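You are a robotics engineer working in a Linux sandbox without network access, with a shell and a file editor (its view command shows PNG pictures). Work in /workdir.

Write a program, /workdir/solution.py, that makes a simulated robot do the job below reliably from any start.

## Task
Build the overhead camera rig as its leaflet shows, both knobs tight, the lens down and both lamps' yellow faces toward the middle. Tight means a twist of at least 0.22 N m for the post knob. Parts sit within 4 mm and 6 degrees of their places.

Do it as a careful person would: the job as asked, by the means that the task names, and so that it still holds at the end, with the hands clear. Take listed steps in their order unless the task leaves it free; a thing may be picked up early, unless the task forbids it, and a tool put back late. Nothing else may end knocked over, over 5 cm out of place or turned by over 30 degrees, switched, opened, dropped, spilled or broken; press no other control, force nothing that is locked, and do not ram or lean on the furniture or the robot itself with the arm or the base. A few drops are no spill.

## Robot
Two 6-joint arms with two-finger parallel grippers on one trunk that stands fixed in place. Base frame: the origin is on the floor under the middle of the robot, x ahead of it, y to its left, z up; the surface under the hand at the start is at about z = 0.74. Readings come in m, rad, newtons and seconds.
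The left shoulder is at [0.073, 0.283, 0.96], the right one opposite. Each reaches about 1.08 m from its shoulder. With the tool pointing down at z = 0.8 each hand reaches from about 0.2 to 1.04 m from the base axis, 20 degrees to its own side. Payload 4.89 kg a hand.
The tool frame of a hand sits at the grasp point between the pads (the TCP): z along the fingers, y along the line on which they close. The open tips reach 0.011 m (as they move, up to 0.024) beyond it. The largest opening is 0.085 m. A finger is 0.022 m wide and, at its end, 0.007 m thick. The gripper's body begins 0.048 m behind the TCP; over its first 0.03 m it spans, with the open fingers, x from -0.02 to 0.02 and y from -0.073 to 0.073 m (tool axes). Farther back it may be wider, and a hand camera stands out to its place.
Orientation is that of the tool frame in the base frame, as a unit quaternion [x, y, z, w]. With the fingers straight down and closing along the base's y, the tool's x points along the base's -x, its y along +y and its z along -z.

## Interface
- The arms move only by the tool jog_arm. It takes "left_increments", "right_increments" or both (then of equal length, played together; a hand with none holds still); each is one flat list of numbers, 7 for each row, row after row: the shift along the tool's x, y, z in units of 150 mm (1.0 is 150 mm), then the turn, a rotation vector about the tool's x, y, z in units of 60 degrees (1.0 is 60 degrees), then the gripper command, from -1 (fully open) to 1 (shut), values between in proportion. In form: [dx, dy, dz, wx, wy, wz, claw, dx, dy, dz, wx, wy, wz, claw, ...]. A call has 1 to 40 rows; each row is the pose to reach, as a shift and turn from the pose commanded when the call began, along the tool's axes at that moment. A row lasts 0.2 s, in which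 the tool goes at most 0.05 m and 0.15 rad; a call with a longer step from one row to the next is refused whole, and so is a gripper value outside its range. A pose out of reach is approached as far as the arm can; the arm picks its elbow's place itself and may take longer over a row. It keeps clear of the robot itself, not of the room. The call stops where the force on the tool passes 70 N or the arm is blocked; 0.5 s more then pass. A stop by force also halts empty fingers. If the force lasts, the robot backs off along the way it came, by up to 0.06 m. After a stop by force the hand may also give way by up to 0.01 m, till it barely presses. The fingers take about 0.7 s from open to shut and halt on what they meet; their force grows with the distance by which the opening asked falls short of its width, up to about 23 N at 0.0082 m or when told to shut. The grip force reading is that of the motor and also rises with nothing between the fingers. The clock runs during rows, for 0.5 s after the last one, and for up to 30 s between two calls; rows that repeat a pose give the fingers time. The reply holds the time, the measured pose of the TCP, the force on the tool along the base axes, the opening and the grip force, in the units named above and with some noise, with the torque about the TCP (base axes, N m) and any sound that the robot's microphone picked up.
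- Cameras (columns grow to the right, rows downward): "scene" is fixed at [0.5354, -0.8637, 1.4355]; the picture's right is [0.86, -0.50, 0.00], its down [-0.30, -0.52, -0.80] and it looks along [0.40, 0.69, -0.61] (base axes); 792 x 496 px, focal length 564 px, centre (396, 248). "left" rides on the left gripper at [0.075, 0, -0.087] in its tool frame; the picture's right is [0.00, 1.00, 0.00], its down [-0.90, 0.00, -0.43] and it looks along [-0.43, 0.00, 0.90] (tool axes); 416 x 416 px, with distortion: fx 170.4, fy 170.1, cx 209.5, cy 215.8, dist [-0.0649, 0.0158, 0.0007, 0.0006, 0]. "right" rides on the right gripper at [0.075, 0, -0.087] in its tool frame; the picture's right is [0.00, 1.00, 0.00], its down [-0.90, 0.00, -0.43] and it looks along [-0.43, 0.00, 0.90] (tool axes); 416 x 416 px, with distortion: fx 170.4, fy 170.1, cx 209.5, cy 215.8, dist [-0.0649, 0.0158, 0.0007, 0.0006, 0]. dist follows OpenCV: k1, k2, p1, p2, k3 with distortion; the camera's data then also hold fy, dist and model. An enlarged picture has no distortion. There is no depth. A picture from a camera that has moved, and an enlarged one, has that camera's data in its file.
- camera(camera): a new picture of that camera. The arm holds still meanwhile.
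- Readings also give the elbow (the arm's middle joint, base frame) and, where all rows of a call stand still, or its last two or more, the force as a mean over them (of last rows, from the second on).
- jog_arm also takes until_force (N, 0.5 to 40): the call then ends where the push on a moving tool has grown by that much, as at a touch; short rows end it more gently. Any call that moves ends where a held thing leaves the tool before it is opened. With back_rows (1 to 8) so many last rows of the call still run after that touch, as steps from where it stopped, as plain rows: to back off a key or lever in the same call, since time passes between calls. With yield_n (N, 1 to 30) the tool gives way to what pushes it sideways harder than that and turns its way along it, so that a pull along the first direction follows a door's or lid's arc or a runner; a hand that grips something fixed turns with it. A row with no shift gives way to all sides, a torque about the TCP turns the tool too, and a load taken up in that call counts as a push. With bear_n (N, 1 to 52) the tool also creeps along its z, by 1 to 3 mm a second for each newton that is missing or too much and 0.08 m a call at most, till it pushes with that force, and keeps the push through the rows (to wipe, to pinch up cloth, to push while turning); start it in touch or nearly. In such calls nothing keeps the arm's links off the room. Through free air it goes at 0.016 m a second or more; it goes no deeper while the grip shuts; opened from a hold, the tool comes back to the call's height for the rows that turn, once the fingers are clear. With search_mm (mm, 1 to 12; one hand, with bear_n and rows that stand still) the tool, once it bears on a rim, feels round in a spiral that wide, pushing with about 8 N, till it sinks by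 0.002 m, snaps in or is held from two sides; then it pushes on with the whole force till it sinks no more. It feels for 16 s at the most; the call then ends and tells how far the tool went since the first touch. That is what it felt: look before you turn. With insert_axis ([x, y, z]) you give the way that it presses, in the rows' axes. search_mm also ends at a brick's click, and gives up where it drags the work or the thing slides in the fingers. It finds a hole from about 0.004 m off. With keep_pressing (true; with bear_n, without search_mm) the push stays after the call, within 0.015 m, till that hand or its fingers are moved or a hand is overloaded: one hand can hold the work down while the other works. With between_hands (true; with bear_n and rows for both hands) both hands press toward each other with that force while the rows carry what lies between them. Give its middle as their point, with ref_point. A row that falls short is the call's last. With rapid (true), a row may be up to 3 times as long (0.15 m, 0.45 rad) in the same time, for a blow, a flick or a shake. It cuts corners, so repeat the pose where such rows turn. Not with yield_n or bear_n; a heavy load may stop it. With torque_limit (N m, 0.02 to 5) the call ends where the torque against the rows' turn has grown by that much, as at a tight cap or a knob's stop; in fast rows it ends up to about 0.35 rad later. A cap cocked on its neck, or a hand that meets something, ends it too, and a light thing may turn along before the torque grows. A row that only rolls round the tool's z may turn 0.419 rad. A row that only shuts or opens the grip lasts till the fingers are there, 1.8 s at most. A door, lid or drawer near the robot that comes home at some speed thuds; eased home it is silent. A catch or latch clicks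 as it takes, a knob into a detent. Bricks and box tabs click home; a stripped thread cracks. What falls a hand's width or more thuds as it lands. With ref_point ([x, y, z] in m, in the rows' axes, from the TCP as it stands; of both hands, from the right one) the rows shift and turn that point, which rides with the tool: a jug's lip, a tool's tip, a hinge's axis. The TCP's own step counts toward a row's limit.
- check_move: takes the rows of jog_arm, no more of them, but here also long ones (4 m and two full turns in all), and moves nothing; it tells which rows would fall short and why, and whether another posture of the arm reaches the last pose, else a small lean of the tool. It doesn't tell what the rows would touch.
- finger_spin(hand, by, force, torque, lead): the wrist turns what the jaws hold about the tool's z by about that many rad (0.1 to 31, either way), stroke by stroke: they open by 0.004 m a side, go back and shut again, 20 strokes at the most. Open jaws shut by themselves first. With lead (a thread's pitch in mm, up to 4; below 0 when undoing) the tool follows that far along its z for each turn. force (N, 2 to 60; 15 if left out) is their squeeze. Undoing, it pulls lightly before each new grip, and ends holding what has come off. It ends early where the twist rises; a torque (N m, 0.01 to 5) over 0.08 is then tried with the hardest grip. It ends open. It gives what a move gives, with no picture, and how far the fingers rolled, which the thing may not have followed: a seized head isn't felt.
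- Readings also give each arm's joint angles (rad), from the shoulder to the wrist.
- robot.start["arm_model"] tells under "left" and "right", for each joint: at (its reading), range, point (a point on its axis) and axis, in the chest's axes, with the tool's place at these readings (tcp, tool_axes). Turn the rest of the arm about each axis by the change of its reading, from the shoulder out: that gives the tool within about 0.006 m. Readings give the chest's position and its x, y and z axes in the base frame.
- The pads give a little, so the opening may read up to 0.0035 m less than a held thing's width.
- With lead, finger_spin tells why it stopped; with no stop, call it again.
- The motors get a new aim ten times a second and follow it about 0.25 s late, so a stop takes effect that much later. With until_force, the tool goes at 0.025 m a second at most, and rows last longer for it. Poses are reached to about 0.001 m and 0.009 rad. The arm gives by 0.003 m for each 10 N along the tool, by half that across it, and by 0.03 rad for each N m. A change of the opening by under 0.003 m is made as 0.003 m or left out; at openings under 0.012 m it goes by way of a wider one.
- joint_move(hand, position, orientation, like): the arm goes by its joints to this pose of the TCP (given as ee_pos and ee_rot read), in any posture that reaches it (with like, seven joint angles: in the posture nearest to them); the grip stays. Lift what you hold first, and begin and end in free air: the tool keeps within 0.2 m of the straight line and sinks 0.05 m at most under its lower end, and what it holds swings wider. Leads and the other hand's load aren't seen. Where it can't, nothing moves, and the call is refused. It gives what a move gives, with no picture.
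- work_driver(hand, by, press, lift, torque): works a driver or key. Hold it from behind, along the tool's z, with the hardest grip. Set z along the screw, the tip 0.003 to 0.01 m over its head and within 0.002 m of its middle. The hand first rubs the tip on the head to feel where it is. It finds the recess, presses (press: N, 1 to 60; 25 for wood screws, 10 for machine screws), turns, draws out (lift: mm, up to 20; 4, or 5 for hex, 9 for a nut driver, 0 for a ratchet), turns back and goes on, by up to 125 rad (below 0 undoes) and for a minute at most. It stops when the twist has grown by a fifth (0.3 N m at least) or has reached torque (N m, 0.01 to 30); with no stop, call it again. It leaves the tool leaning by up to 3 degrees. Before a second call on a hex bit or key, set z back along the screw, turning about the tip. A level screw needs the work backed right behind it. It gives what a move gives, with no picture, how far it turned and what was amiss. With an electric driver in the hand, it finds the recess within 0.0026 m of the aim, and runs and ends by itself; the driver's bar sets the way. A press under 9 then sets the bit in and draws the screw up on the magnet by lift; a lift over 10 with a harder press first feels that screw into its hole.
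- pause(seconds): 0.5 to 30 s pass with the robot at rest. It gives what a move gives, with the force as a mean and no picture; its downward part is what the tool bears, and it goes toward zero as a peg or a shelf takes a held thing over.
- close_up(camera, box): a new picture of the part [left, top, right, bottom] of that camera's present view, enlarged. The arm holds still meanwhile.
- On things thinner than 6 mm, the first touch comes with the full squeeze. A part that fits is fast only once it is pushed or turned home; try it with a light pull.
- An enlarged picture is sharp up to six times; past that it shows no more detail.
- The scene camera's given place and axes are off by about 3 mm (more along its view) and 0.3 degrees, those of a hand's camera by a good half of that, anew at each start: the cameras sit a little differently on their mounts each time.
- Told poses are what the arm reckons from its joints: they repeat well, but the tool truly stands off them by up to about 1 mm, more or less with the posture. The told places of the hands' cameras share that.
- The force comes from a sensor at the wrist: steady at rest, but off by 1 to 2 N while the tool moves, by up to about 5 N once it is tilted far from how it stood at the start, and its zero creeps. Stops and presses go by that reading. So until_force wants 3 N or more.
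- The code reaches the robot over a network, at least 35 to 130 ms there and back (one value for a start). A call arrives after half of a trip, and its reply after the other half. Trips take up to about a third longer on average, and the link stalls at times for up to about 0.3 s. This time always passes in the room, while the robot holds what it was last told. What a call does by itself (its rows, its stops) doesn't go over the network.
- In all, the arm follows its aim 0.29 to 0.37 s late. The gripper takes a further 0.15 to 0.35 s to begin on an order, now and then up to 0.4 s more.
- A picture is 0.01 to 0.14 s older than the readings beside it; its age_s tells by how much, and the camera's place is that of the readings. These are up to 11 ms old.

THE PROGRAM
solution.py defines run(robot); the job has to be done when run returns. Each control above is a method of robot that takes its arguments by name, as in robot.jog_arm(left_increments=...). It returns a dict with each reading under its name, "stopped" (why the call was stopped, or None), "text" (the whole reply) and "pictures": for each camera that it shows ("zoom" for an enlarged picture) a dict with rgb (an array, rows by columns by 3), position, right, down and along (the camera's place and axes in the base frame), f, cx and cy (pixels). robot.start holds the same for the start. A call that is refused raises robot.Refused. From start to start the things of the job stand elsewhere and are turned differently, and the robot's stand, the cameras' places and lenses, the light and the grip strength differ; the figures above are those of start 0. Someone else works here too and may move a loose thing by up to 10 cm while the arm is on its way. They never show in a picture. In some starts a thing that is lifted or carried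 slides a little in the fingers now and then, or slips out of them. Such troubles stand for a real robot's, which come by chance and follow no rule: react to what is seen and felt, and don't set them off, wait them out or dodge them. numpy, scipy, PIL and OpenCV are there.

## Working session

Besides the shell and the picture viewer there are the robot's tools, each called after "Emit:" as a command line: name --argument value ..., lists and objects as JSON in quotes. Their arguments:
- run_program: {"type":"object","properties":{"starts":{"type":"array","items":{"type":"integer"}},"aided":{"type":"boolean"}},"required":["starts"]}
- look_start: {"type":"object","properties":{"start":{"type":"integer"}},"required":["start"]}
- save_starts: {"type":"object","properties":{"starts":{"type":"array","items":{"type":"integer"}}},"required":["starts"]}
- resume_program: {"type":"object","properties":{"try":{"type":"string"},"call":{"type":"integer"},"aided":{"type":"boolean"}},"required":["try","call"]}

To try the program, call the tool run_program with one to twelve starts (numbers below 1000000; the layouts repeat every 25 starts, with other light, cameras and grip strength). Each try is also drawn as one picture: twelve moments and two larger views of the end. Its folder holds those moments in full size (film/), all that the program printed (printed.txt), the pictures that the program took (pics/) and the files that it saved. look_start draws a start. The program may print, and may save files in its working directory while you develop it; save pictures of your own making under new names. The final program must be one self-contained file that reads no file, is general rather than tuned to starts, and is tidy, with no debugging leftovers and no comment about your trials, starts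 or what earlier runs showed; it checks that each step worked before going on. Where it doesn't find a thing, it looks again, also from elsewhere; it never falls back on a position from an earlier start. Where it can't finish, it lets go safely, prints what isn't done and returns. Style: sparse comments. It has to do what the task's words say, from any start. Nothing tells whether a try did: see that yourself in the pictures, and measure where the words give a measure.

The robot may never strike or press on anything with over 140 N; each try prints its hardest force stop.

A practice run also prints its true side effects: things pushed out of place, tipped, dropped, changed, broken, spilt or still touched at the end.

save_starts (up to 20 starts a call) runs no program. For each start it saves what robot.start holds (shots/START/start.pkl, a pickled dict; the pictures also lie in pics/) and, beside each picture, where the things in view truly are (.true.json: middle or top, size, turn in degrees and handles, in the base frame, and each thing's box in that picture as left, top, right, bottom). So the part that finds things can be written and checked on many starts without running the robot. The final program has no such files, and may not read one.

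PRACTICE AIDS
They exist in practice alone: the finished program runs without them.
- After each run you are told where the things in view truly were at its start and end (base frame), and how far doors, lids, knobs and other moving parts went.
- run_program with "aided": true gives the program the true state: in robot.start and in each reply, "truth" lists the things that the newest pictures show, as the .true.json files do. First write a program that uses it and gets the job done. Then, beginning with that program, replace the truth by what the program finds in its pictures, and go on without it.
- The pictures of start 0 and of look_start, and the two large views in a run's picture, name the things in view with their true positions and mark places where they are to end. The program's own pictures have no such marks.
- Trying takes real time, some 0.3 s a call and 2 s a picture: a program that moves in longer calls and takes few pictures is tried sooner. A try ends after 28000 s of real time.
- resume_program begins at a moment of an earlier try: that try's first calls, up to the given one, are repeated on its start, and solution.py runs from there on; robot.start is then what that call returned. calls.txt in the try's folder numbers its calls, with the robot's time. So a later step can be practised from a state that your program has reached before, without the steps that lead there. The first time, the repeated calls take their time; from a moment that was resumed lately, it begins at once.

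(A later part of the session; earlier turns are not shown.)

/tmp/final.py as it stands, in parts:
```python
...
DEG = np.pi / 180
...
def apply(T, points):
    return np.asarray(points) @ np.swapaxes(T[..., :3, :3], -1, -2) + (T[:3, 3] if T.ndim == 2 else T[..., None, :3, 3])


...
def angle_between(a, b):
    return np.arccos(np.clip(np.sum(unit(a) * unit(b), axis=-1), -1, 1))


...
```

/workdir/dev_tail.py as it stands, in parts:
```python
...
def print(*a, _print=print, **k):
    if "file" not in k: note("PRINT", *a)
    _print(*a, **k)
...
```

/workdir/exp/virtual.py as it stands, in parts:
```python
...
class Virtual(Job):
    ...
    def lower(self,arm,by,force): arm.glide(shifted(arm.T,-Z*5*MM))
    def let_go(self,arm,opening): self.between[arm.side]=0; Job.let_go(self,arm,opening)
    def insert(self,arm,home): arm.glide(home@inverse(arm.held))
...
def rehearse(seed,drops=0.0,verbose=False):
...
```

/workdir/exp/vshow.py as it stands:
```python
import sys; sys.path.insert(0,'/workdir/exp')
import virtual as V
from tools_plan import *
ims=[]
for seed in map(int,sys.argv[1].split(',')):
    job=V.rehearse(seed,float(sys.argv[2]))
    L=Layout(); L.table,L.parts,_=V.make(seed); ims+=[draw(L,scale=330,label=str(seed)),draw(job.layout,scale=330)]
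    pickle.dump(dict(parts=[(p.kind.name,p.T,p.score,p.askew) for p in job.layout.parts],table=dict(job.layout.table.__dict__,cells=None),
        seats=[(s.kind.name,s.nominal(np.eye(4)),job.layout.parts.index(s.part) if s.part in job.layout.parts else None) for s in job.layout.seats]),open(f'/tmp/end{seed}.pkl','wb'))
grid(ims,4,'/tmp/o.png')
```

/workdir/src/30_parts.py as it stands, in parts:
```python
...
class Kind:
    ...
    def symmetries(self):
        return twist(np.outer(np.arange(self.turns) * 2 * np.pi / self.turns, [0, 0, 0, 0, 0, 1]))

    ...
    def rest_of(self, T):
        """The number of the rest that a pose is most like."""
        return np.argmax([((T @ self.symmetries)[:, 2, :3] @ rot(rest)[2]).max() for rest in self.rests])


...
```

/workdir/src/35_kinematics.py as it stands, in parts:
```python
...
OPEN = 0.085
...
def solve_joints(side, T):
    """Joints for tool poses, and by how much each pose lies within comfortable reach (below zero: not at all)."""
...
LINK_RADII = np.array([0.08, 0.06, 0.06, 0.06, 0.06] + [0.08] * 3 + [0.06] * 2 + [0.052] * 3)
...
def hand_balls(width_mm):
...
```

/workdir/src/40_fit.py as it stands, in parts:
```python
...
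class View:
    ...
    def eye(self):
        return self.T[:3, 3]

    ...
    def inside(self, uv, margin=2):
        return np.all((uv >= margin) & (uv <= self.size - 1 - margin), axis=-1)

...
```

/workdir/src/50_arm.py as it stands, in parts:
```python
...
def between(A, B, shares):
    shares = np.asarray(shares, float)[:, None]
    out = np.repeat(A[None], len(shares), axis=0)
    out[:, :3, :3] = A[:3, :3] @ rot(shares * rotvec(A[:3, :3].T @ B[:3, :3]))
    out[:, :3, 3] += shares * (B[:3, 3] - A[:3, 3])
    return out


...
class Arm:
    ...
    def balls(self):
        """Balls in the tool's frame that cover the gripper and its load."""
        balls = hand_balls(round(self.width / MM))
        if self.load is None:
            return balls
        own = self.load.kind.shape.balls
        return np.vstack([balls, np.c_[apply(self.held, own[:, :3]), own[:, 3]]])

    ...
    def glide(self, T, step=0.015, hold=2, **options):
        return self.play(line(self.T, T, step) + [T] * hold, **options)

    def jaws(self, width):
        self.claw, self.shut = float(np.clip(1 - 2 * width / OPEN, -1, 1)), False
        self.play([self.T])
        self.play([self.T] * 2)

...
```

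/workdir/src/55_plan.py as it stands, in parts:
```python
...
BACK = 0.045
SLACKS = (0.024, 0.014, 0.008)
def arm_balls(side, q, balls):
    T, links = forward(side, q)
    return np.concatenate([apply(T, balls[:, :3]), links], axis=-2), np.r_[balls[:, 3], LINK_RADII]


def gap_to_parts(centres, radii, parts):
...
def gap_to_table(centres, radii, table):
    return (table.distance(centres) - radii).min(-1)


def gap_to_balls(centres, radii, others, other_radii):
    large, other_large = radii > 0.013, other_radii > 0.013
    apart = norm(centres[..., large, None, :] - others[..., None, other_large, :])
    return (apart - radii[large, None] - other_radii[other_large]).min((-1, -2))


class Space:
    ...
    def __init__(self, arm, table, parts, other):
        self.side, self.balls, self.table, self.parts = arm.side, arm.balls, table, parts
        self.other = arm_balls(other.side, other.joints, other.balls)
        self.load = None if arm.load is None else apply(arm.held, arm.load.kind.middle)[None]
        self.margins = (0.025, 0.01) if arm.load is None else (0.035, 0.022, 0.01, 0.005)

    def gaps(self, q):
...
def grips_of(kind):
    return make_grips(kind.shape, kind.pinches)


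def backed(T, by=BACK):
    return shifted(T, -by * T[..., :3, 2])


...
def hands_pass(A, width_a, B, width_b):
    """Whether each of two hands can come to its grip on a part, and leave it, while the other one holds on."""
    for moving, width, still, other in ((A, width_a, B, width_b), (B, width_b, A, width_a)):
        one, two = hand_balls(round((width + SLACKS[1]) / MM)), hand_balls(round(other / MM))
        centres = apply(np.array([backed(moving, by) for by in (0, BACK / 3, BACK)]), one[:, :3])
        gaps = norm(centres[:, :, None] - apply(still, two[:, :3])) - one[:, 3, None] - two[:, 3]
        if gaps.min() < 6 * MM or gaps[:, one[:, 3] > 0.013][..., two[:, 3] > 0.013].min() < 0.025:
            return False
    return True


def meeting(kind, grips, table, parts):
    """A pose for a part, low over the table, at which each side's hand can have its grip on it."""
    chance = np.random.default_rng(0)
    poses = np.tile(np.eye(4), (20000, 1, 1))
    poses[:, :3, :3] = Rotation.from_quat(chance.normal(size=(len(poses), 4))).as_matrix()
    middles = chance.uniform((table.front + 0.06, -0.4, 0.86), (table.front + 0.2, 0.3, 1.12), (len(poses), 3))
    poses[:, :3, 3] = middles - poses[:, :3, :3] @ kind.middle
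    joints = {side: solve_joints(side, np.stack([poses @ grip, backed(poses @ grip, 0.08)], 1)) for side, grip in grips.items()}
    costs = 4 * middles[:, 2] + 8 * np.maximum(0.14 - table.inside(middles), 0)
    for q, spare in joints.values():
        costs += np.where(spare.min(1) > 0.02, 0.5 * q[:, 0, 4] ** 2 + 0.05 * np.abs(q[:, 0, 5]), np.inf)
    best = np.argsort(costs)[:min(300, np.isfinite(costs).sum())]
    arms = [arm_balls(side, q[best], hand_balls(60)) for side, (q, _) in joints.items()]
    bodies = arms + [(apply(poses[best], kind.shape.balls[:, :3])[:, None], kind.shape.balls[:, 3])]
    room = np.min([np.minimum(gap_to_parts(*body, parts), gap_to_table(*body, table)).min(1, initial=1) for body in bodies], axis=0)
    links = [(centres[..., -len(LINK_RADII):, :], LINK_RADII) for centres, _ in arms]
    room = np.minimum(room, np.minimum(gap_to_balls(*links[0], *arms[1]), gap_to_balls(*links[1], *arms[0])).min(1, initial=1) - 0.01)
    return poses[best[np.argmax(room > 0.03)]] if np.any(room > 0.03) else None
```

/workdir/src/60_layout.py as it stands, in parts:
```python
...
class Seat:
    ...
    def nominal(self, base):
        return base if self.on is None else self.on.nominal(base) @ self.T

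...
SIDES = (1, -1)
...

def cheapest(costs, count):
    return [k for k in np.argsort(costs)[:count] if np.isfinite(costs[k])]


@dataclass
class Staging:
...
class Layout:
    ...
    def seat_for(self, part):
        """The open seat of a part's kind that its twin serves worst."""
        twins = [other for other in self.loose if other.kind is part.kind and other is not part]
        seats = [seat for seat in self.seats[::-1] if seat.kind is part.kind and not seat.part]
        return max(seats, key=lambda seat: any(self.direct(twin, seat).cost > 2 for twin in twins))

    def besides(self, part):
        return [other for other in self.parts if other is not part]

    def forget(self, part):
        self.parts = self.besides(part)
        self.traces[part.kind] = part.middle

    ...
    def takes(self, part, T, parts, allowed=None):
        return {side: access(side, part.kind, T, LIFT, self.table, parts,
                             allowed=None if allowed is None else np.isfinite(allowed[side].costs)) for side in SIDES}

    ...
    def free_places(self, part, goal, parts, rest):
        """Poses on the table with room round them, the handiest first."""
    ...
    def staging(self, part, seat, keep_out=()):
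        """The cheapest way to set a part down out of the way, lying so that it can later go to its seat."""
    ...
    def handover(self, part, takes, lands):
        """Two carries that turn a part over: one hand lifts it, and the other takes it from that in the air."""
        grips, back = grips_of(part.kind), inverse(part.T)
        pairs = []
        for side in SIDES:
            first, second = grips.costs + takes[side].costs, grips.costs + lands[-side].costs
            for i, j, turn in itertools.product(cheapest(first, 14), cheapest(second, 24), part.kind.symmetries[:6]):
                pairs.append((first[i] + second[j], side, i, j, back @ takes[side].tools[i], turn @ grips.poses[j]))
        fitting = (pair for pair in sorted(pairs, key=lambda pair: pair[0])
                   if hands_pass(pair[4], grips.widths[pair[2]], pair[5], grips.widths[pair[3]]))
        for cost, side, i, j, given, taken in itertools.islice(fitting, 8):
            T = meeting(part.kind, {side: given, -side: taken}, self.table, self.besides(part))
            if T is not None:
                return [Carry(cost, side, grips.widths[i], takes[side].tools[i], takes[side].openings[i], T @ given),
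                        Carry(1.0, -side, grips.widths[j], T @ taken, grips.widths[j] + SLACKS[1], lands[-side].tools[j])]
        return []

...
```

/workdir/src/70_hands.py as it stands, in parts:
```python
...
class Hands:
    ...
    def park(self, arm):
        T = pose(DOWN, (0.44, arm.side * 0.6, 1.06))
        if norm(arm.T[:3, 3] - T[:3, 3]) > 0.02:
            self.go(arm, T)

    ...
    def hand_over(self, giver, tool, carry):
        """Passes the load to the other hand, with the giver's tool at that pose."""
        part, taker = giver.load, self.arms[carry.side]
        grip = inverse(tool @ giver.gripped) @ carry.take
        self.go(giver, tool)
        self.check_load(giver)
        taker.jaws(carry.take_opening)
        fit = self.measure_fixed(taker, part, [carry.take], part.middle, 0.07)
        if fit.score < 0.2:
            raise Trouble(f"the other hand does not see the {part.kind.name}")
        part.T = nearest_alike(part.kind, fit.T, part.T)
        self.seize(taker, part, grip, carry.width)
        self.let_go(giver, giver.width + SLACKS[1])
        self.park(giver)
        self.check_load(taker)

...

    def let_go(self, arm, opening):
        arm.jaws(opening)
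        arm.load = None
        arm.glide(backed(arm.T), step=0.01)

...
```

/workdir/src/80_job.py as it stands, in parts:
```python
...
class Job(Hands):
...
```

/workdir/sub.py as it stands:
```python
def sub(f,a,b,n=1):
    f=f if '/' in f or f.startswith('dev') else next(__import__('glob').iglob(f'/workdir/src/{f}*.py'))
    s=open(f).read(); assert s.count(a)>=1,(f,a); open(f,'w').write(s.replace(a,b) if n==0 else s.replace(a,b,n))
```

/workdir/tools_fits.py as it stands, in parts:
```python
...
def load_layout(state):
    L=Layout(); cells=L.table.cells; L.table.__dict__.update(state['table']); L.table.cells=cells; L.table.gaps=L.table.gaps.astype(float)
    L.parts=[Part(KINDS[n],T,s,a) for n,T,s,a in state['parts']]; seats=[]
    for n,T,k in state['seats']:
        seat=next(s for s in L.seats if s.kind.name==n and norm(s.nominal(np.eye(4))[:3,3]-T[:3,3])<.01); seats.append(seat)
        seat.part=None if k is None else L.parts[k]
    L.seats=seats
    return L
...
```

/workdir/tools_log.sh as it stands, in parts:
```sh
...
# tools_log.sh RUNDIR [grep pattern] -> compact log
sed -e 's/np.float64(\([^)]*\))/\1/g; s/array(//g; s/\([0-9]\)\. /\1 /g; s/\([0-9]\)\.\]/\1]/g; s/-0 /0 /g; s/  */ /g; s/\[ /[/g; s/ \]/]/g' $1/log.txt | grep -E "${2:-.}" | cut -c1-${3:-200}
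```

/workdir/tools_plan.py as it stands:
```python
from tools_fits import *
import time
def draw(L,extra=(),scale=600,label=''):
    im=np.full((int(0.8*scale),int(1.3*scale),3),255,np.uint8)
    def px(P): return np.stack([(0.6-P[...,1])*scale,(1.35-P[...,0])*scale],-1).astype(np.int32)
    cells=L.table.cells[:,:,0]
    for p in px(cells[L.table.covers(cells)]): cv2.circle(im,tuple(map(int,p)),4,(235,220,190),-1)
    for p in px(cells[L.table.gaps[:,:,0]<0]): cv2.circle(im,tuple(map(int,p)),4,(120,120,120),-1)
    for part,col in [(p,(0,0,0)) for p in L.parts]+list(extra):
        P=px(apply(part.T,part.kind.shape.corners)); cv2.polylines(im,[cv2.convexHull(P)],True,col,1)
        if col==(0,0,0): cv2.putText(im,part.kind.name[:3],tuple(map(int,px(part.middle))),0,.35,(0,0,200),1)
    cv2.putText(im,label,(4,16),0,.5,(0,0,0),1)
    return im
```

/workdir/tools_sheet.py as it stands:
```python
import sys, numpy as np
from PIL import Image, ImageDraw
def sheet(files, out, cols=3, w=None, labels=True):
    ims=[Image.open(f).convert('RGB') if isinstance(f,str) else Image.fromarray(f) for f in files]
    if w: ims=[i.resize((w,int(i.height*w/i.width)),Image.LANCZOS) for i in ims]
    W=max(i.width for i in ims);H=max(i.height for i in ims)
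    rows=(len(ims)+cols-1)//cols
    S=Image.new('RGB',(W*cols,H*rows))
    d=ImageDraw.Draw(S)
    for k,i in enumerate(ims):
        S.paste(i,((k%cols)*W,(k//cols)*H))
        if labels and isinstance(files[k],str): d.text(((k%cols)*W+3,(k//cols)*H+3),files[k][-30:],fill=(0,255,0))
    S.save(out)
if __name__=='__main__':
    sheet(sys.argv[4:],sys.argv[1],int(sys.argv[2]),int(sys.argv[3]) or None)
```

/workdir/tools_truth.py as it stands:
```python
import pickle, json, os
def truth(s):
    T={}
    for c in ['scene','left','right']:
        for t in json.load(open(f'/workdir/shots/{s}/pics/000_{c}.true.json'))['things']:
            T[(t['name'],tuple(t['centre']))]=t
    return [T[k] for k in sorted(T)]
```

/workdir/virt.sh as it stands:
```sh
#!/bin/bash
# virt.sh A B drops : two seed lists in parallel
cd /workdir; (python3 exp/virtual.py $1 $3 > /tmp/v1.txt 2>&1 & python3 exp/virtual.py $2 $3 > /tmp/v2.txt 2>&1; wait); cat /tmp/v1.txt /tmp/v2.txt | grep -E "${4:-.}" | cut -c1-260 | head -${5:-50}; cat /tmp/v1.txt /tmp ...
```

```bash
cd /workdir && cat src/35_kinematics.py src/30_parts.py | cut -c1-200
```

```text
# ---------------------------------------------------------------- the arm's build
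# Joints: heading, shoulder, elbow, then the tool's pitch, sideways lean and roll.

UPPER, FORE, OFFSET, WRIST, TOOL = 0.425, 0.392, 0.134, 0.1, 0.242
LONGEST = 0.804
OPEN = 0.085
DOWN = np.diag([-1.0, 1.0, -1.0])


def shoulder(side):
    return np.array([0.06, side * 0.42, 0.96])


def heading_axes(heading):
    c, s = np.cos(heading), np.sin(heading)
    return np.stack([c, s, 0 * c], axis=-1), np.stack([-s, c, 0 * c], axis=-1)


def solve_joints(side, T):
    """Joints for tool poses, and by how much each pose lies within comfortable reach (below zero: not at all)."""
    x, z = T[..., :3, 0], T[..., :3, 2]
    wrist = T[..., :3, 3] - TOOL * z - shoulder(side)
    out = np.sqrt(np.maximum(wrist[..., 0] ** 2 + wrist[..., 1] ** 2 - OFFSET ** 2, 1e-6))
    heading = np.arctan2(wrist[..., 1], wrist[..., 0]) + side * np.arctan2(OFFSET, out)
    ahead, left = heading_axes(heading)
    lean = np.arcsin(np.clip(np.sum(z * left, axis=-1), -1, 1))
    pitch = np.arctan2(np.sum(z * ahead, axis=-1), -z[..., 2])
    back = -np.cos(pitch)[..., None] * ahead - np.sin(pitch)[..., None] * Z
    roll = np.arctan2(np.sum(x * np.cross(z, back), axis=-1), np.sum(x * back, axis=-1))
    far, high = out - WRIST * np.cos(pitch), wrist[..., 2] - WRIST * np.sin(pitch)
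    span = np.hypot(far, high)
    elbow = np.arccos(np.clip((span ** 2 - UPPER ** 2 - FORE ** 2) / (2 * UPPER * FORE), -1, 1))
    lift = np.arctan2(far, high) - np.arctan2(FORE * np.sin(elbow), UPPER + FORE * np.cos(elbow))
    spare = np.min([LONGEST - span, span - 0.25, far - 0.1, 0.2 * (168 * DEG - np.abs(roll)),
                    0.2 * (65 * DEG - np.abs(lean)), 0.2 * (pitch + 70 * DEG), 0.2 * (100 * DEG - pitch)], axis=0)
    return np.stack([heading, lift, elbow, pitch, lean, roll], axis=-1), spare


def forward(side, q):
    """Tool poses, and balls that cover the links behind the gripper."""
    ahead, left = heading_axes(q[..., 0])
    _, lift, elbow, pitch, lean, roll = np.moveaxis(q[..., None], -2, 0)
    first = shoulder(side) + UPPER * (np.sin(lift) * ahead + np.cos(lift) * Z)
    second = first + FORE * (np.sin(lift + elbow) * ahead + np.cos(lift + elbow) * Z)
    link = np.cos(pitch) * ahead + np.sin(pitch) * Z
    z = np.cos(lean) * (np.sin(pitch) * ahead - np.cos(pitch) * Z) + np.sin(lean) * left
    x = -np.cos(roll) * link - np.sin(roll) * np.cross(z, link)
    third = second - side * OFFSET * left
    wrist = third + WRIST * link
    T = np.zeros(q.shape[:-1] + (4, 4))
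    T[..., :3, :] = np.stack([x, np.cross(z, x), z, wrist + TOOL * z], axis=-1)
    T[..., 3, 3] = 1
    centres = [first + (second - first) * t for t in (0, 0.3, 0.5, 0.7, 0.85)]
    centres += [second + side * left * d for d in (0.025, -0.025, -0.08)]
    centres += [third + link * d for d in (-0.025, 0.03)] + [wrist + z * d for d in (-0.025, 0.02, 0.06)]
    return T, np.stack(centres, axis=-2)


LINK_RADII = np.array([0.08, 0.06, 0.06, 0.06, 0.06] + [0.08] * 3 + [0.06] * 2 + [0.052] * 3)


def tip(width):
    """How far the fingertips stand beyond the TCP."""
    return np.sqrt(0.0575 ** 2 - (0.037 - (0.0853 - width) / 2) ** 2) - 0.033


@lru_cache
def hand_balls(width_mm):
    half, end = width_mm / 2, tip(width_mm * MM) / MM
    balls = []
    for k in (-1, 1):
        balls += [(x, k * (half + 3.5), end - 3.5, 3.5) for x in (-7.5, 0, 7.5)]
        balls += [(x, k * (half + 7), end - back, 7) for x in (-5, 5) for back in (12, 22, 32)]
        balls += [(x, k * (half + 19), end - 49, 14) for x in (-5, 5)]
        balls += [(0, k * (half * 0.7 + 26), -55, 20), (0, k * 50, -82, 24), (0, k * 20, -68, 20)]
    balls += [(0, 0, -68, 20), (0, 0, -95, 38), (0, 0, -125, 41), (0, 0, -155, 43)]
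    balls += [(82, 0, -102, 23), (58, 0, -118, 20), (-42, 0, -100, 20), (-42, 0, -117, 20)]
    return np.array(balls) * MM


@lru_cache
def hand_shape(width_mm):
    half, end = width_mm / 2, tip(width_mm * MM) / MM
    shape = Shape().box(22, 24, -75, -47, edges=False).lathe([(34, -62), (39, -75), (39, -125)], n=16)
    for k in (-1, 1):
        shape.box(11.3, 7.3, end - 38, end + 0.5, 0, k * (half + 7), edges=False)
        shape.prism(rectangle(19, 18, end - 37, 0, k * (half + 16)), rectangle(20, 35, -75, 0, k * 40), edges=False)
    return shape


def pad_edges(width_mm):
    shape, end = Shape(), tip(width_mm * MM) / MM
    for k in (-1, 1):
        face, back, root = k * width_mm / 2, k * (width_mm / 2 + 6.6), end - 37.3
        shape.line([[11, face, end - 4], [11, face, root], [-11, face, root], [-11, face, end - 4]], False, 0.6)
        shape.line([[11, back, end - 4], [11, back, root], [11, face, root]], False, 0.6)
        shape.line([[7, face, end], [-7, face, end]], False, 0.6)
    return shape


# ---------------------------------------------------------------- the parts (origin at the middle of the underside)

def base_shape():
    shape = Shape().soft_box(170, 70, 0, 12, 2.5)
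    for radius, facing in ((29.3, -1), (32.8, 1)):
        shape.line(circle(radius, 14.5, 0, 20)).line(circle(radius, 12.1, 0, 20), facing=facing)
    for side in (-1, 1):
        shape.box(15.4, 15.4, 12, 40, side * 150, 20).line(rectangle(10.4, 10.4, 40, side * 150, 20))
        shape.prism(*[rectangle(half, half, z, side * 105, -35) for half, z in ((6, 12), (6, 25), (4, 28))])
    return shape


def bar_shape():
    shape = Shape().box(168, 25, 0, 10).line(circle(18.5, 10))
    shape.lathe([(5, 10), (5, 26), (3.8, 28)], 100, n=16).line(circle(3.8, 28, 100))
    for side in (-1, 1):
        shape.line(circle(5, 10, side * 150))
        shape.lathe([(3, 10), (3, 20), (1.8, 22)], side * 62, n=16).line(circle(1.8, 22, side * 62))
    return shape


def lamp_shape():
    shape = Shape().soft_box(25, 13, 18, 82, 3).box(12.8, 12.8, 0, 18)
    for half, low, high in ((22, 51.4, 78.4), (20, 28.8, 42.4)):
        shape.line([[half, -13.3, low], [half, -13.3, high], [-half, -13.3, high], [-half, -13.3, low]])
    return shape


def post_shape():
    shape = Shape().prism(rectangle(7.2, 7.2, 0), rectangle(10, 10, 3), rectangle(10, 10, 170))
    return shape.lathe([(4, 170), (4, 190.5), (2.7, 192)], n=16)


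def cradle_shape():
    shape = Shape().box(70, 25, 0, 8).line(circle(18.5, 8))
    for side in (-1, 1):
        shape.box(2.5, 25, 8, 20, side * 50.5).line(circle(3.7, 8, side * 62))
    return shape


def camera_shape():
    shape = Shape().soft_box(46.9, 27.9, 22.2, 52, 3.8).lathe([(17, 0), (17, 22.2)]).line(rectangle(30.7, 22.5, 52.4, -11.7))
    return shape.line(circle(8.3, 52.4, 33.6, -9.4)).line(circle(3.9, 52.4, 33.6, 15.3))


def microphone_shape():
    shape = Shape().lathe([(13, 0), (13, 19.6)]).lathe([(9, 19.6), (9, 61.5), (7, 66)])
    return shape.line(circle(7, 66)).line(circle(9, 19.6))


def windscreen_shape():
    return Shape().lathe([(18, 0)] + [(18 * np.cos(a), 28 + 14.7 * np.sin(a)) for a in np.linspace(0, 1.45, 7)])


def dish_shape():
    shape = Shape().lathe([(27, 0), (35.5, 9.6), (40, 15.6), (41.7, 21.6), (43.8, 29.2), (41.6, 30.7)], n=48)
    return shape.line(circle(41.9, 31, n=60)).line(circle(44, 29.5, n=60))


def knob_shape():
    def star(z):
        ring = circle(1, z, n=60)
        ring[:, :2] *= 17.7 + 2.2 * np.cos(5 * np.arctan2(ring[:, 1:2], ring[:, :1]))
        return ring
    shape = Shape().lathe([(10, 0), (10, 13)]).line(star(13)).line(star(20.6))
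    shape.solids.append(Solid(np.vstack([circle(17.7, 13), circle(17.7, 20.6)]), turned=True))
    return shape


@dataclass
class Pinch:
    """The pads close along the axis on the point; reaches list how far past it the tips may go."""
    point: tuple
    axis: tuple
    width: float
    reaches: tuple
    cost: float = 0.0
    angles: tuple = tuple(range(0, 360, 10))


ROUND = 24
UPRIGHT, OVER, ON_SIDE, ON_END = np.zeros(3), X * np.pi, X * np.pi / 2, Y * np.pi / 2
RIM = (np.cos(16.2 * DEG), 0, -np.sin(16.2 * DEG))


@dataclass(eq=False)
class Kind:
    name: str
    count: int
    shape: Shape
    turns: int
    paint: tuple
    pinches: list
    depth: float = 0.0
    proud: float = 0.0
    gentle: bool = False
    feel: bool = True
    squash: float = np.inf
    play: tuple = (0.008, 0.008)
    rests: tuple = (UPRIGHT,)
    marks: tuple = ()
    zones: tuple = ()

    @cached_property
    def middle(self):
        return self.shape.bounds.mean(0)

    @cached_property
    def symmetries(self):
        return twist(np.outer(np.arange(self.turns) * 2 * np.pi / self.turns, [0, 0, 0, 0, 0, 1]))

    def resting(self, rest):
        """The pose on a level at height zero, with the middle over the origin."""
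        T = pose(rot(rest))
        middle = apply(T, self.middle)
        return shifted(T, (-middle[0], -middle[1], -apply(T, self.shape.corners)[:, 2].min()))

    def rest_of(self, T):
        """The number of the rest that a pose is most like."""
        return np.argmax([((T @ self.symmetries)[:, 2, :3] @ rot(rest)[2]).max() for rest in self.rests])


def patch(xs, ys, zs):
    return np.array(list(itertools.product(xs, ys, zs))) * MM


KINDS = {kind.name: kind for kind in (
    Kind("base", 1, base_shape(), 1, ("grey", "dark"), []),
    Kind("dish", 1, dish_shape(), ROUND, ("pale",), [Pinch((38.6, 0, 23.6), RIM, 6.2, (8, 4))],
         depth=3, proud=2, gentle=True, feel=False, play=(0.03, 0.03), rests=(UPRIGHT, OVER)),
    Kind("lamp", 2, lamp_shape(), 1, ("dark", "grey", "yellow"),
         [Pinch((0, 0, 62), Y, 26, (16, 8)), Pinch((0, 0, 62), X, 50, (16, 8, 3), 0.1)],
         depth=16, rests=(UPRIGHT, ON_SIDE, -ON_SIDE, ON_END, -ON_END, OVER),
         marks=(("yellow", patch(range(-15, 16, 5), [-13.5], [33, 36, 39])),)),
    Kind("hood", 2, Shape().box(28.8, 16.8, 0, 32.7).line(rectangle(25.6, 13.6, 0)), 2, ("pale",),
         [Pinch((0, 0, 21), Y, 33.6, (10, 5)), Pinch((0, 0, 21), X, 57.6, (10, 5), 0.2)],
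         depth=30, feel=False, rests=(UPRIGHT, ON_SIDE, ON_END, OVER)),
    Kind("post", 2, post_shape(), 4, ("pale",),
         [Pinch((0, 0, z), Y, 20, (7, 4, 1), abs(z - 100) / 100) for z in (85, 105, 125, 145)]
         + [Pinch((0, 0, z), Y, 20, (5, -3), 1.5, (70, 90, 110, 250, 270, 290)) for z in (15, 40, 65, 90, 125, 160)],
         depth=28, rests=(ON_END,),
         marks=(("pale", patch([-10.2], [-5, 0, 5], [7, 15, 158, 166])),
                ("wood", np.vstack([patch([-8], [-9, 9], [178, 183, 188]), patch([0], [-4, 4], [-8, -12])])))),
    Kind("bar", 1, bar_shape(), 1, ("blue",),
         [Pinch((x, 0, 5), Y, 50, (2.5, 1, -0.5, -2, -3.5), abs(x) / 50) for x in (0, -25, 25)],
         depth=22, rests=(UPRIGHT, OVER), marks=(("pale", patch([98, 100, 102], [-2, 0, 2], [28.2])),)),
    Kind("knob", 2, knob_shape(), 5, ("red",),
         [Pinch((0.3, 0, 17), X, 38.4, (9, 5)), Pinch((0, 0, 17), Y, 37.4, (9, 5, 3), 0.3),
          Pinch((0, 0, 6), Y, 20, (4, 1), 0.3, tuple(range(130, 231, 10)))],
         depth=12, proud=7, play=(0.02, 0.3), rests=(UPRIGHT, -Y * 53.5 * DEG, OVER)),
    Kind("cradle", 1, cradle_shape(), 2, ("red",),
         [Pinch((x, 0, 4), Y, 50, (2, 0.5, -1, -2.5, -4), abs(x) / 50) for x in (0, -25, 25)]
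         + [Pinch((50.5, 0, 15), X, 5, (4, 2, 0), 2.0)],
         depth=12, rests=(UPRIGHT, OVER)),
    Kind("camera", 1, camera_shape(), 1, ("dark", "grey", "blue"),
         [Pinch((0, 0, 38), Y, 56, (10, 6, 0)), Pinch((-34, 0, 37.2), Z, 30.4, (4, 0), 0.5, tuple(range(-70, 71, 10)))],
         depth=26, rests=(UPRIGHT, Y * 38 * DEG, -Y * 38 * DEG, ON_END, -ON_END, OVER, ON_SIDE, -ON_SIDE),
         marks=(("blue", patch([-36, -30, -24], [-15, 0, 15], [52.3])), ("pale", patch([31, 36], [-12, -7], [52.3])))),
    Kind("microphone", 1, microphone_shape(), ROUND, ("dark", "grey", "pale"), [Pinch((0, 0, 45), Y, 18, (14, 7, 4, 1))],
         depth=18, rests=(UPRIGHT, ON_END + Y * 0.066), marks=(("dark", circle(13.2, 8, n=12) * MM),),
         zones=((("dark", "grey"), 0, 18), (("pale",), 58, 66))),
    Kind("windscreen", 1, windscreen_shape(), ROUND, ("yellow",), [Pinch((0, 0, 20), Y, 36, (10, 6))],
         depth=26, gentle=True, feel=False, squash=3.3, rests=(UPRIGHT, ON_END)),
)}


@dataclass(eq=False)
class Part:
    kind: Kind
    T: np.ndarray
    score: float = 0.0
    askew: bool = False

    @property
    def body(self):
        return self.kind.shape, self.T

    @property
    def middle(self):
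        return apply(self.T, self.kind.middle)
```

```bash
cd /workdir && python3 - <<'E'
from sub import sub
sub('55','''        self.margins = (0.025, 0.01) if arm.load is None else (0.035, 0.022, 0.01, 0.005)
''','''        self.margins = [0.025, 0.01] if arm.load is None else [0.035, 0.022, 0.01, 0.005]
        self.margins.append(np.array([0.005, 0.005, 0.005, -np.inf]))
''')
sub('70','''        self.let_go(giver, giver.width + SLACKS[1])
        self.park(giver)''','''        self.let_go(giver, giver.width + SLACKS[1], 2 * BACK)
        self.park(giver)''')
sub('70','''    def let_go(self, arm, opening):
        arm.jaws(opening)
        arm.load = None
        arm.glide(backed(arm.T), step=0.01)''','''    def let_go(self, arm, opening, back=BACK):
        arm.jaws(opening)
        arm.load = None
        arm.glide(backed(arm.T, back), step=0.01)''')
sub('55','''for by in (0, BACK / 3, BACK)]), one[:, :3])''','''for by in (0, BACK / 3, BACK, 2 * BACK)]), one[:, :3])''')
sub('55','''backed(poses @ grip, 0.08)], 1))''','''backed(poses @ grip, 2 * BACK)], 1))''')
s=open('exp/virtual.py').read()
s=s.replace("def let_go(self,arm,opening): self.between[arm.side]=0; Job.let_go(self,arm,opening)","""def let_go(self,arm,*a): self.between[arm.side]=0; Job.let_go(self,arm,*a)
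    def drop_off(self,arm):
        part=arm.load; self.trail.append('DROPOFF'); rest=part.kind.rests[part.kind.rest_of(part.T)]
        part.fate=next(self.layout.free_places(part,part.T,self.layout.besides(part),rest))[1]; self.layout.forget(part); self.let_go(arm,OPEN)""")
open('exp/virtual.py','w').write(s)
E
time ./virt.sh 304,306,305 308,300,301 0.25
```

```text
304 ok 58s F:lam D:lam3 F:kno F:lam P:lam D:lam4 D:lam5 S:lam P:lam D:lam4 S:lam P:lam D:bar1 S:bar P:bar D:kno2 S:kno P:kno
306 ok 42s F:kno D:lam5 S:lam P:lam D:kno1 S:kno D:kno1 D:kno0 D:mic0 D:win1
305 FAIL 24s B:pos F:cra F:kno D:hoo2 D:hoo1 S:hoo C:hoo [hood cannot be taken as it lies]
308 ok 47s B:bar F:kno D:lam5 S:lam P:lam D:lam0 D:hoo2 D:hoo0 D:win1 S:win P:win D:win0
300 ok 40s B:bar F:pos D:win0 D:win1
301 FAIL 138s F:kno D:lam3 D:hoo1 D:kno1 S:kno D:kno2 S:kno D:kno1 S:kno D:kno2 S:knox8 [knob does not get to its seat] S:knox2 D:kno2
4 ok 2 failed
real	3m45.029s
user	5m46.347s
sys	0m1.414s
```

```bash
cd /workdir && (python3 exp/vshow.py 305 0.25 | cut -c1-200; cp /tmp/o.png /tmp/o305.png) & cd /workdir; python3 exp/virtual.py 301, 0.25 v 2>&1 | cut -c1-200 | head -60; wait
```

```text
305 FAIL 25s B:pos F:cra F:kno D:hoo2 D:hoo1 S:hoo C:hoo [hood cannot be taken as it lies]
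FETCH knob 0.7784204235594221
MOUNT dish 0.14 -1 lean [16, 16] t 81.80000000000001
MOUNT lamp 0.19 1 lean [20, 20] t 119.70000000000007
Trouble: the lamp has left the fingers
MOUNT lamp 0.21 1 lean [20, 20] t 155.9000000000001
MOUNT lamp 0.81 -1 lean [40, 50] t 195.0000000000001
MOUNT hood 0.04 -1 lean [0, 0] t 245.80000000000013
Trouble: the hood has left the fingers
MOUNT hood 1.09 1 lean [40, 50] t 277.5
MOUNT hood 0.03 1 lean [0, 0] t 324.99999999999994
MOUNT post 1.68 1 lean [20, 70] t 359.4999999999998
MOUNT post 1.72 1 lean [10, 80] t 402.3999999999996
MOUNT bar 0.39 -1 lean [10, 10] t 443.09999999999945
MOUNT knob 0.15 1 lean [0, 0] t 485.69999999999936
Trouble: the knob has left the fingers
STAGE knob 0.5858140936233387
Trouble: the knob has left the fingers
STAGE knob 3.9167883458771278
Trouble: the knob has left the fingers
STAGE knob 0.6738040250112408
MOUNT knob 0.15 1 lean [0, 0] t 609.7999999999995
Trouble: the knob has left the fingers
STAGE knob 4.529108820241244
STAGE knob 4.513282821920352
STAGE knob 4.513282821920352
STAGE knob 4.513282821920352
STAGE knob 4.513282821920352
STAGE knob 4.513282821920352
STAGE knob 4.513282821920352
STAGE knob 4.513282821920352
Trouble: the knob does not get to its seat
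STAGE knob 4.513282821920352
STAGE knob 4.513282821920352
Trouble: the knob has left the fingers
Not done: knob, knob, cradle, camera, microphone, windscreen
301 FAIL 148s F:kno D:lam3 D:hoo1 D:kno1 S:kno D:kno2 S:kno D:kno1 S:kno D:kno2 S:knox8 [knob does not get to its seat] S:knox2 D:kno2
```

View /tmp/o305.png

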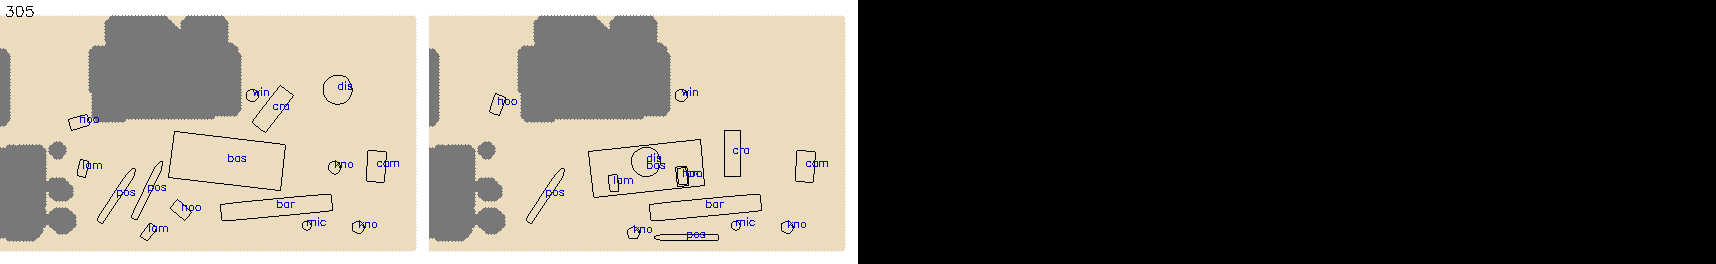

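View /tmp/o.png

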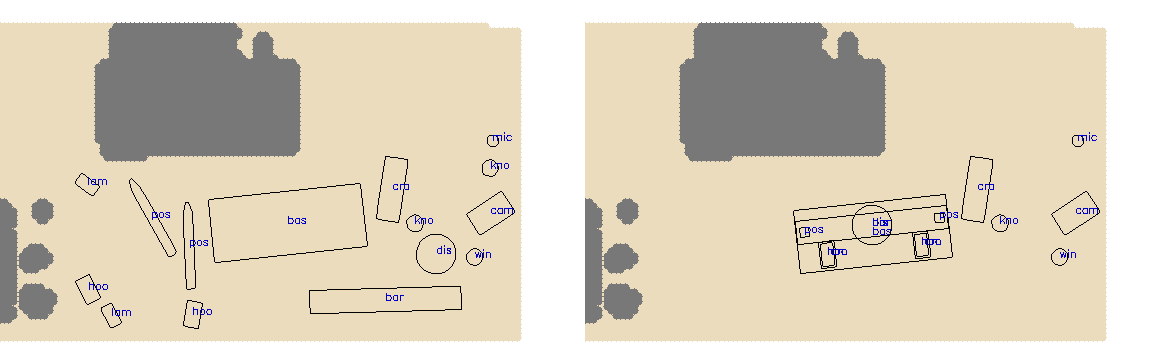

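```bash
cd /workdir && cat > /tmp/d301.py <<'E'
import sys; sys.path.insert(0,'/workdir/exp')
import virtual as V
from tools_plan import *
import dev_common as C
class Stop(BaseException): pass
real=V.Virtual.stage
def stage(self,part,staging):
    if part.kind.name=='knob' and staging.cost>3.5:
        L=self.layout
        print('rest',part.kind.rest_of(part.T),part.middle, staging.cost, len(staging.carries))
        now=L.besides(part); takes=L.takes(part,part.T,now); g=grips_of(part.kind)
        for s in SIDES:
            c=g.costs+takes[s].costs
            print(s,[(round(c[k],2),round(g.widths[k]*1000)) for k in cheapest(c,30)])
        seat=L.seat_for(part)
        for cost,place in itertools.islice(L.free_places(part,seat.nominal(L.site),now,part.kind.rests[0]),3):
            lands=L.takes(part,place,now)
            print(round(cost,2),place[:3,3].round(2),[np.isfinite(lands[s].costs).sum() for s in SIDES],len(L.handover(part,takes,lands)))
        if staging.cost>4.4: raise Stop
    return real(self,part,staging)
V.Virtual.stage=stage
try: V.rehearse(301,0.25)
except Stop: pass
E
python3 /tmp/d301.py 2>&1 | sed 's/np.float64//g;s/np.int64//g' | cut -c1-420 | head -30
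```

```text
rest 2 [0.65 0.03 0.75] 3.9167883458771278 1
1 [((0.31), 20), ((0.32), 20), ((0.32), 20), ((0.32), 20), ((0.33), 20), ((0.34), 20), ((0.37), 20), ((0.37), 20), ((0.38), 20), ((0.39), 20), ((0.4), 20), ((0.41), 20), ((0.41), 20), ((0.41), 20), ((0.42), 20), ((0.43), 20), ((0.45), 20), ((0.46), 20), ((0.46), 20), ((0.46), 20), ((0.47), 20), ((0.48), 20), ((0.48), 20), ((0.52), 20), ((0.54), 20), ((0.55), 20), ((0.56), 20), ((0.57), 20), ((0.6), 20), ((0.61), 20)]
-1 [((0.3), 20), ((0.32), 20), ((0.32), 20), ((0.32), 20), ((0.34), 20), ((0.34), 20), ((0.36), 20), ((0.36), 20), ((0.39), 20), ((0.39), 20), ((0.4), 20), ((0.41), 20), ((0.41), 20), ((0.41), 20), ((0.43), 20), ((0.43), 20), ((0.44), 20), ((0.45), 20), ((0.45), 20), ((0.48), 20), ((0.49), 20), ((0.49), 20), ((0.53), 20), ((0.54), 20), ((0.55), 20), ((0.58), 20), ((0.58), 20), ((0.63), 20), ((0.63), 20), ((0.64), 20)
0.19 [0.67 0.04 0.74] [(122), (124)] 0
0.37 [0.67 0.1  0.74] [(122), (122)] 0
0.53 [ 0.67 -0.02  0.74] [(125), (125)] 0
rest 2 [ 0.67 -0.05  0.75] 4.529108820241244 1
1 [((0.3), 20), ((0.32), 20), ((0.32), 20), ((0.32), 20), ((0.34), 20), ((0.34), 20), ((0.36), 20), ((0.36), 20), ((0.39), 20), ((0.39), 20), ((0.4), 20), ((0.41), 20), ((0.41), 20), ((0.41), 20), ((0.43), 20), ((0.43), 20), ((0.44), 20), ((0.45), 20), ((0.45), 20), ((0.48), 20), ((0.49), 20), ((0.49), 20), ((0.53), 20), ((0.55), 20), ((0.55), 20), ((0.58), 20), ((0.58), 20), ((0.62), 20), ((0.64), 20), ((0.64), 20)]
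-1 [((0.31), 20), ((0.31), 20), ((0.33), 20), ((0.33), 20), ((0.33), 20), ((0.33), 20), ((0.37), 20), ((0.38), 20), ((0.38), 20), ((0.38), 20), ((0.4), 20), ((0.4), 20), ((0.42), 20), ((0.42), 20), ((0.42), 20), ((0.42), 20), ((0.46), 20), ((0.46), 20), ((0.46), 20), ((0.47), 20), ((0.47), 20), ((0.47), 20), ((0.5), 20), ((0.51), 20), ((0.55), 20), ((0.55), 20), ((0.57), 20), ((0.57), 20), ((0.58), 20), ((0.6), 20)]
0.21 [ 0.67 -0.04  0.74] [(124), (122)] 0
0.38 [0.67 0.02 0.74] [(125), (125)] 0
0.56 [ 0.69 -0.1   0.74] [(120), (121)] 0
```

```bash
cd /workdir && cat > /tmp/d301.py <<'E'
import sys; sys.path.insert(0,'/workdir/exp')
import virtual as V
from tools_plan import *
import dev_common as C
class Stop(BaseException): pass
real=V.Virtual.stage
def stage(self,part,staging):
    if part.kind.name=='knob' and staging.cost>3.5:
        L=self.layout
        pickle.dump(dict(parts=[(p.kind.name,p.T,p.score,p.askew) for p in L.parts],table=dict(L.table.__dict__,cells=None),
          seats=[(s.kind.name,s.nominal(np.eye(4)),L.parts.index(s.part) if s.part in L.parts else None) for s in L.seats],k=L.parts.index(part)),open('/tmp/end301.pkl','wb'))
        now=L.besides(part); takes=L.takes(part,part.T,now); g=grips_of(part.kind)
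        seat=L.seat_for(part)
        hp,me=C.hands_pass,C.meeting; log=[]
        C.hands_pass=lambda *a:(log.append(hp(*a)),log[-1])[1]
        C.meeting=lambda *a:(print('meet',me(*a) is not None),me(*a))[1]
        for cost,place in itertools.islice(L.free_places(part,seat.nominal(L.site),now,part.kind.rests[0]),1):
            lands=L.takes(part,place,now)
            L.handover(part,takes,lands); print(len(log),sum(log))
        raise Stop
    return real(self,part,staging)
V.Virtual.stage=stage
try: V.rehearse(301,0.25)
except Stop: pass
E
python3 /tmp/d301.py 2>&1 | sed 's/np.float64//g;s/np.int64//g' | cut -c1-420 | head -30; grep -n "def load_layout" -A14 tools_fits.py tools_plan.py | head -40
```

```text
meet False
meet False
meet False
meet False
meet False
meet False
meet False
meet False
39 8
tools_fits.py:15:def load_layout(state):
tools_fits.py-16-    L=Layout(); cells=L.table.cells; L.table.__dict__.update(state['table']); L.table.cells=cells; L.table.gaps=L.table.gaps.astype(float)
tools_fits.py-17-    L.parts=[Part(KINDS[n],T,s,a) for n,T,s,a in state['parts']]; seats=[]
tools_fits.py-18-    for n,T,k in state['seats']:
tools_fits.py-19-        seat=next(s for s in L.seats if s.kind.name==n and norm(s.nominal(np.eye(4))[:3,3]-T[:3,3])<.01); seats.append(seat)
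tools_fits.py-20-        seat.part=None if k is None else L.parts[k]
tools_fits.py-21-    L.seats=seats
tools_fits.py-22-    return L
tools_fits.py-23-def show(v,e,size=620,raw=False,T=None):
tools_fits.py-24-    scale=size/v.size[0]
tools_fits.py-25-    im=cv2.resize((255*(v.rgb/255.)**0.7).astype(np.uint8),None,fx=scale,fy=scale,interpolation=cv2.INTER_CUBIC)
tools_fits.py-26-    if not raw:
tools_fits.py-27-        T=e['fit'] if T is None else T
tools_fits.py-28-        P,t=visible_edges(e['shape'],T,v,e['bodies'])
tools_fits.py-29-        if len(P):
```

```bash
cd /workdir && cat > /tmp/m.py <<'E'
import sys; sys.path.insert(0,'/workdir')
from tools_plan import *
import dev_common as C, time
st=pickle.load(open('/tmp/end301.pkl','rb')); L=load_layout(st); part=L.parts[st['k']]
now=L.besides(part); takes=L.takes(part,part.T,now); seat=L.seat_for(part)
def meeting(kind, grips, table, parts):
    chance = np.random.default_rng(0)
    poses = np.tile(np.eye(4), (20000, 1, 1))
    poses[:, :3, :3] = Rotation.from_quat(chance.normal(size=(len(poses), 4))).as_matrix()
    middles = chance.uniform((table.front + 0.06, -0.4, 0.86), (table.front + 0.2, 0.3, 1.12), (len(poses), 3))
    poses[:, :3, 3] = middles - poses[:, :3, :3] @ kind.middle
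    joints = {side: solve_joints(side, np.stack([poses @ grip, backed(poses @ grip, 2*BACK)], 1)) for side, grip in grips.items()}
    costs = 4 * middles[:, 2] + 8 * np.maximum(0.14 - table.inside(middles), 0)
    for q, spare in joints.values():
        costs += np.where(spare.min(1) > 0.02, 0.5 * q[:, 0, 4] ** 2 + 0.05 * np.abs(q[:, 0, 5]), np.inf)
    best = np.argsort(costs)[:np.isfinite(costs).sum()]
    arms = [arm_balls(side, q[best], hand_balls(60)) for side, (q, _) in joints.items()]
    bodies = arms + [(apply(poses[best], kind.shape.balls[:, :3])[:, None], kind.shape.balls[:, 3])]
    room = np.min([np.minimum(gap_to_parts(*body, parts), gap_to_table(*body, table)).min(1, initial=1) for body in bodies], axis=0)
    links = [(centres[..., -len(LINK_RADII):, :], LINK_RADII) for centres, _ in arms]
    room2 = np.minimum(gap_to_balls(*links[0], *arms[1]), gap_to_balls(*links[1], *arms[0])).min(1, initial=1) - 0.01
    ok=np.minimum(room,room2)>0.03
    print(len(best),(room>.03).sum(),(room2>.03).sum(),ok.sum(),np.flatnonzero(ok)[:3],middles[best][ok][:2].round(2).tolist(), 'angle',round(angle_between(grips[1][:3,2],grips[-1][:3,2])/DEG))
C.meeting=meeting
place=next(L.free_places(part,seat.nominal(L.site),now,part.kind.rests[0]))[1]
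t=time.time(); L.handover(part,takes,L.takes(part,place,now)); print(time.time()-t)
E
python3 /tmp/m.py | cut -c1-200
```

```text
0 0 0 0 [] [] angle 170
0 0 0 0 [] [] angle 170
0 0 0 0 [] [] angle 170
0 0 0 0 [] [] angle 170
0 0 0 0 [] [] angle 166
0 0 0 0 [] [] angle 166
1 0 1 0 [] [] angle 166
0 0 0 0 [] [] angle 166
0.9274208545684814
```

```bash
cd /workdir && python3 - <<'E'
from sub import sub
sub('60','''cheapest(first, 14), cheapest(second, 24), part.kind.symmetries[:6]):
                pairs.append((first[i] + second[j], side, i, j, back @ takes[side].tools[i], turn @ grips.poses[j]))''',
'''cheapest(first, 24), cheapest(second, 40), part.kind.symmetries[:6]):
                given, taken = back @ takes[side].tools[i], turn @ grips.poses[j]
                if -0.8 < given[:3, 2] @ taken[:3, 2] < 0.5:
                    pairs.append((first[i] + second[j], side, i, j, given, taken))''')
sub('55','''    best = np.argsort(costs)[:min(300, np.isfinite(costs).sum())]''','''    best = cheapest(costs, 800)''')
s=open('src/60_layout.py').read()
f='''def cheapest(costs, count):
    return [k for k in np.argsort(costs)[:count] if np.isfinite(costs[k])]


'''
open('src/60_layout.py','w').write(s.replace(f,''))
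sub('55','''def backed(T, by=BACK):''',f+'def backed(T, by=BACK):')
E
python3 /tmp/m.py | cut -c1-200
```

```text
41 26 41 26 [ 4  5 10] [[0.77, 0.21, 0.95], [0.71, 0.27, 0.93]] angle 140
35 22 35 22 [ 9 11 13] [[0.71, -0.36, 0.94], [0.69, 0.21, 0.9]] angle 140
44 27 44 27 [2 3 7] [[0.75, 0.12, 0.98], [0.75, 0.19, 0.95]] angle 139
32 22 32 22 [3 5 6] [[0.71, 0.27, 0.93], [0.73, -0.15, 0.93]] angle 139
38 31 38 31 [2 5 6] [[0.78, 0.21, 0.96], [0.68, 0.13, 0.96]] angle 140
47 29 47 29 [ 7 11 15] [[0.7, -0.35, 0.93], [0.72, 0.15, 0.95]] angle 140
29 17 29 17 [ 6  9 11] [[0.71, -0.36, 0.94], [0.66, -0.3, 0.88]] angle 139
41 24 41 24 [ 9 11 13] [[0.74, -0.12, 0.95], [0.69, 0.21, 0.9]] angle 139
0.9322018623352051
```

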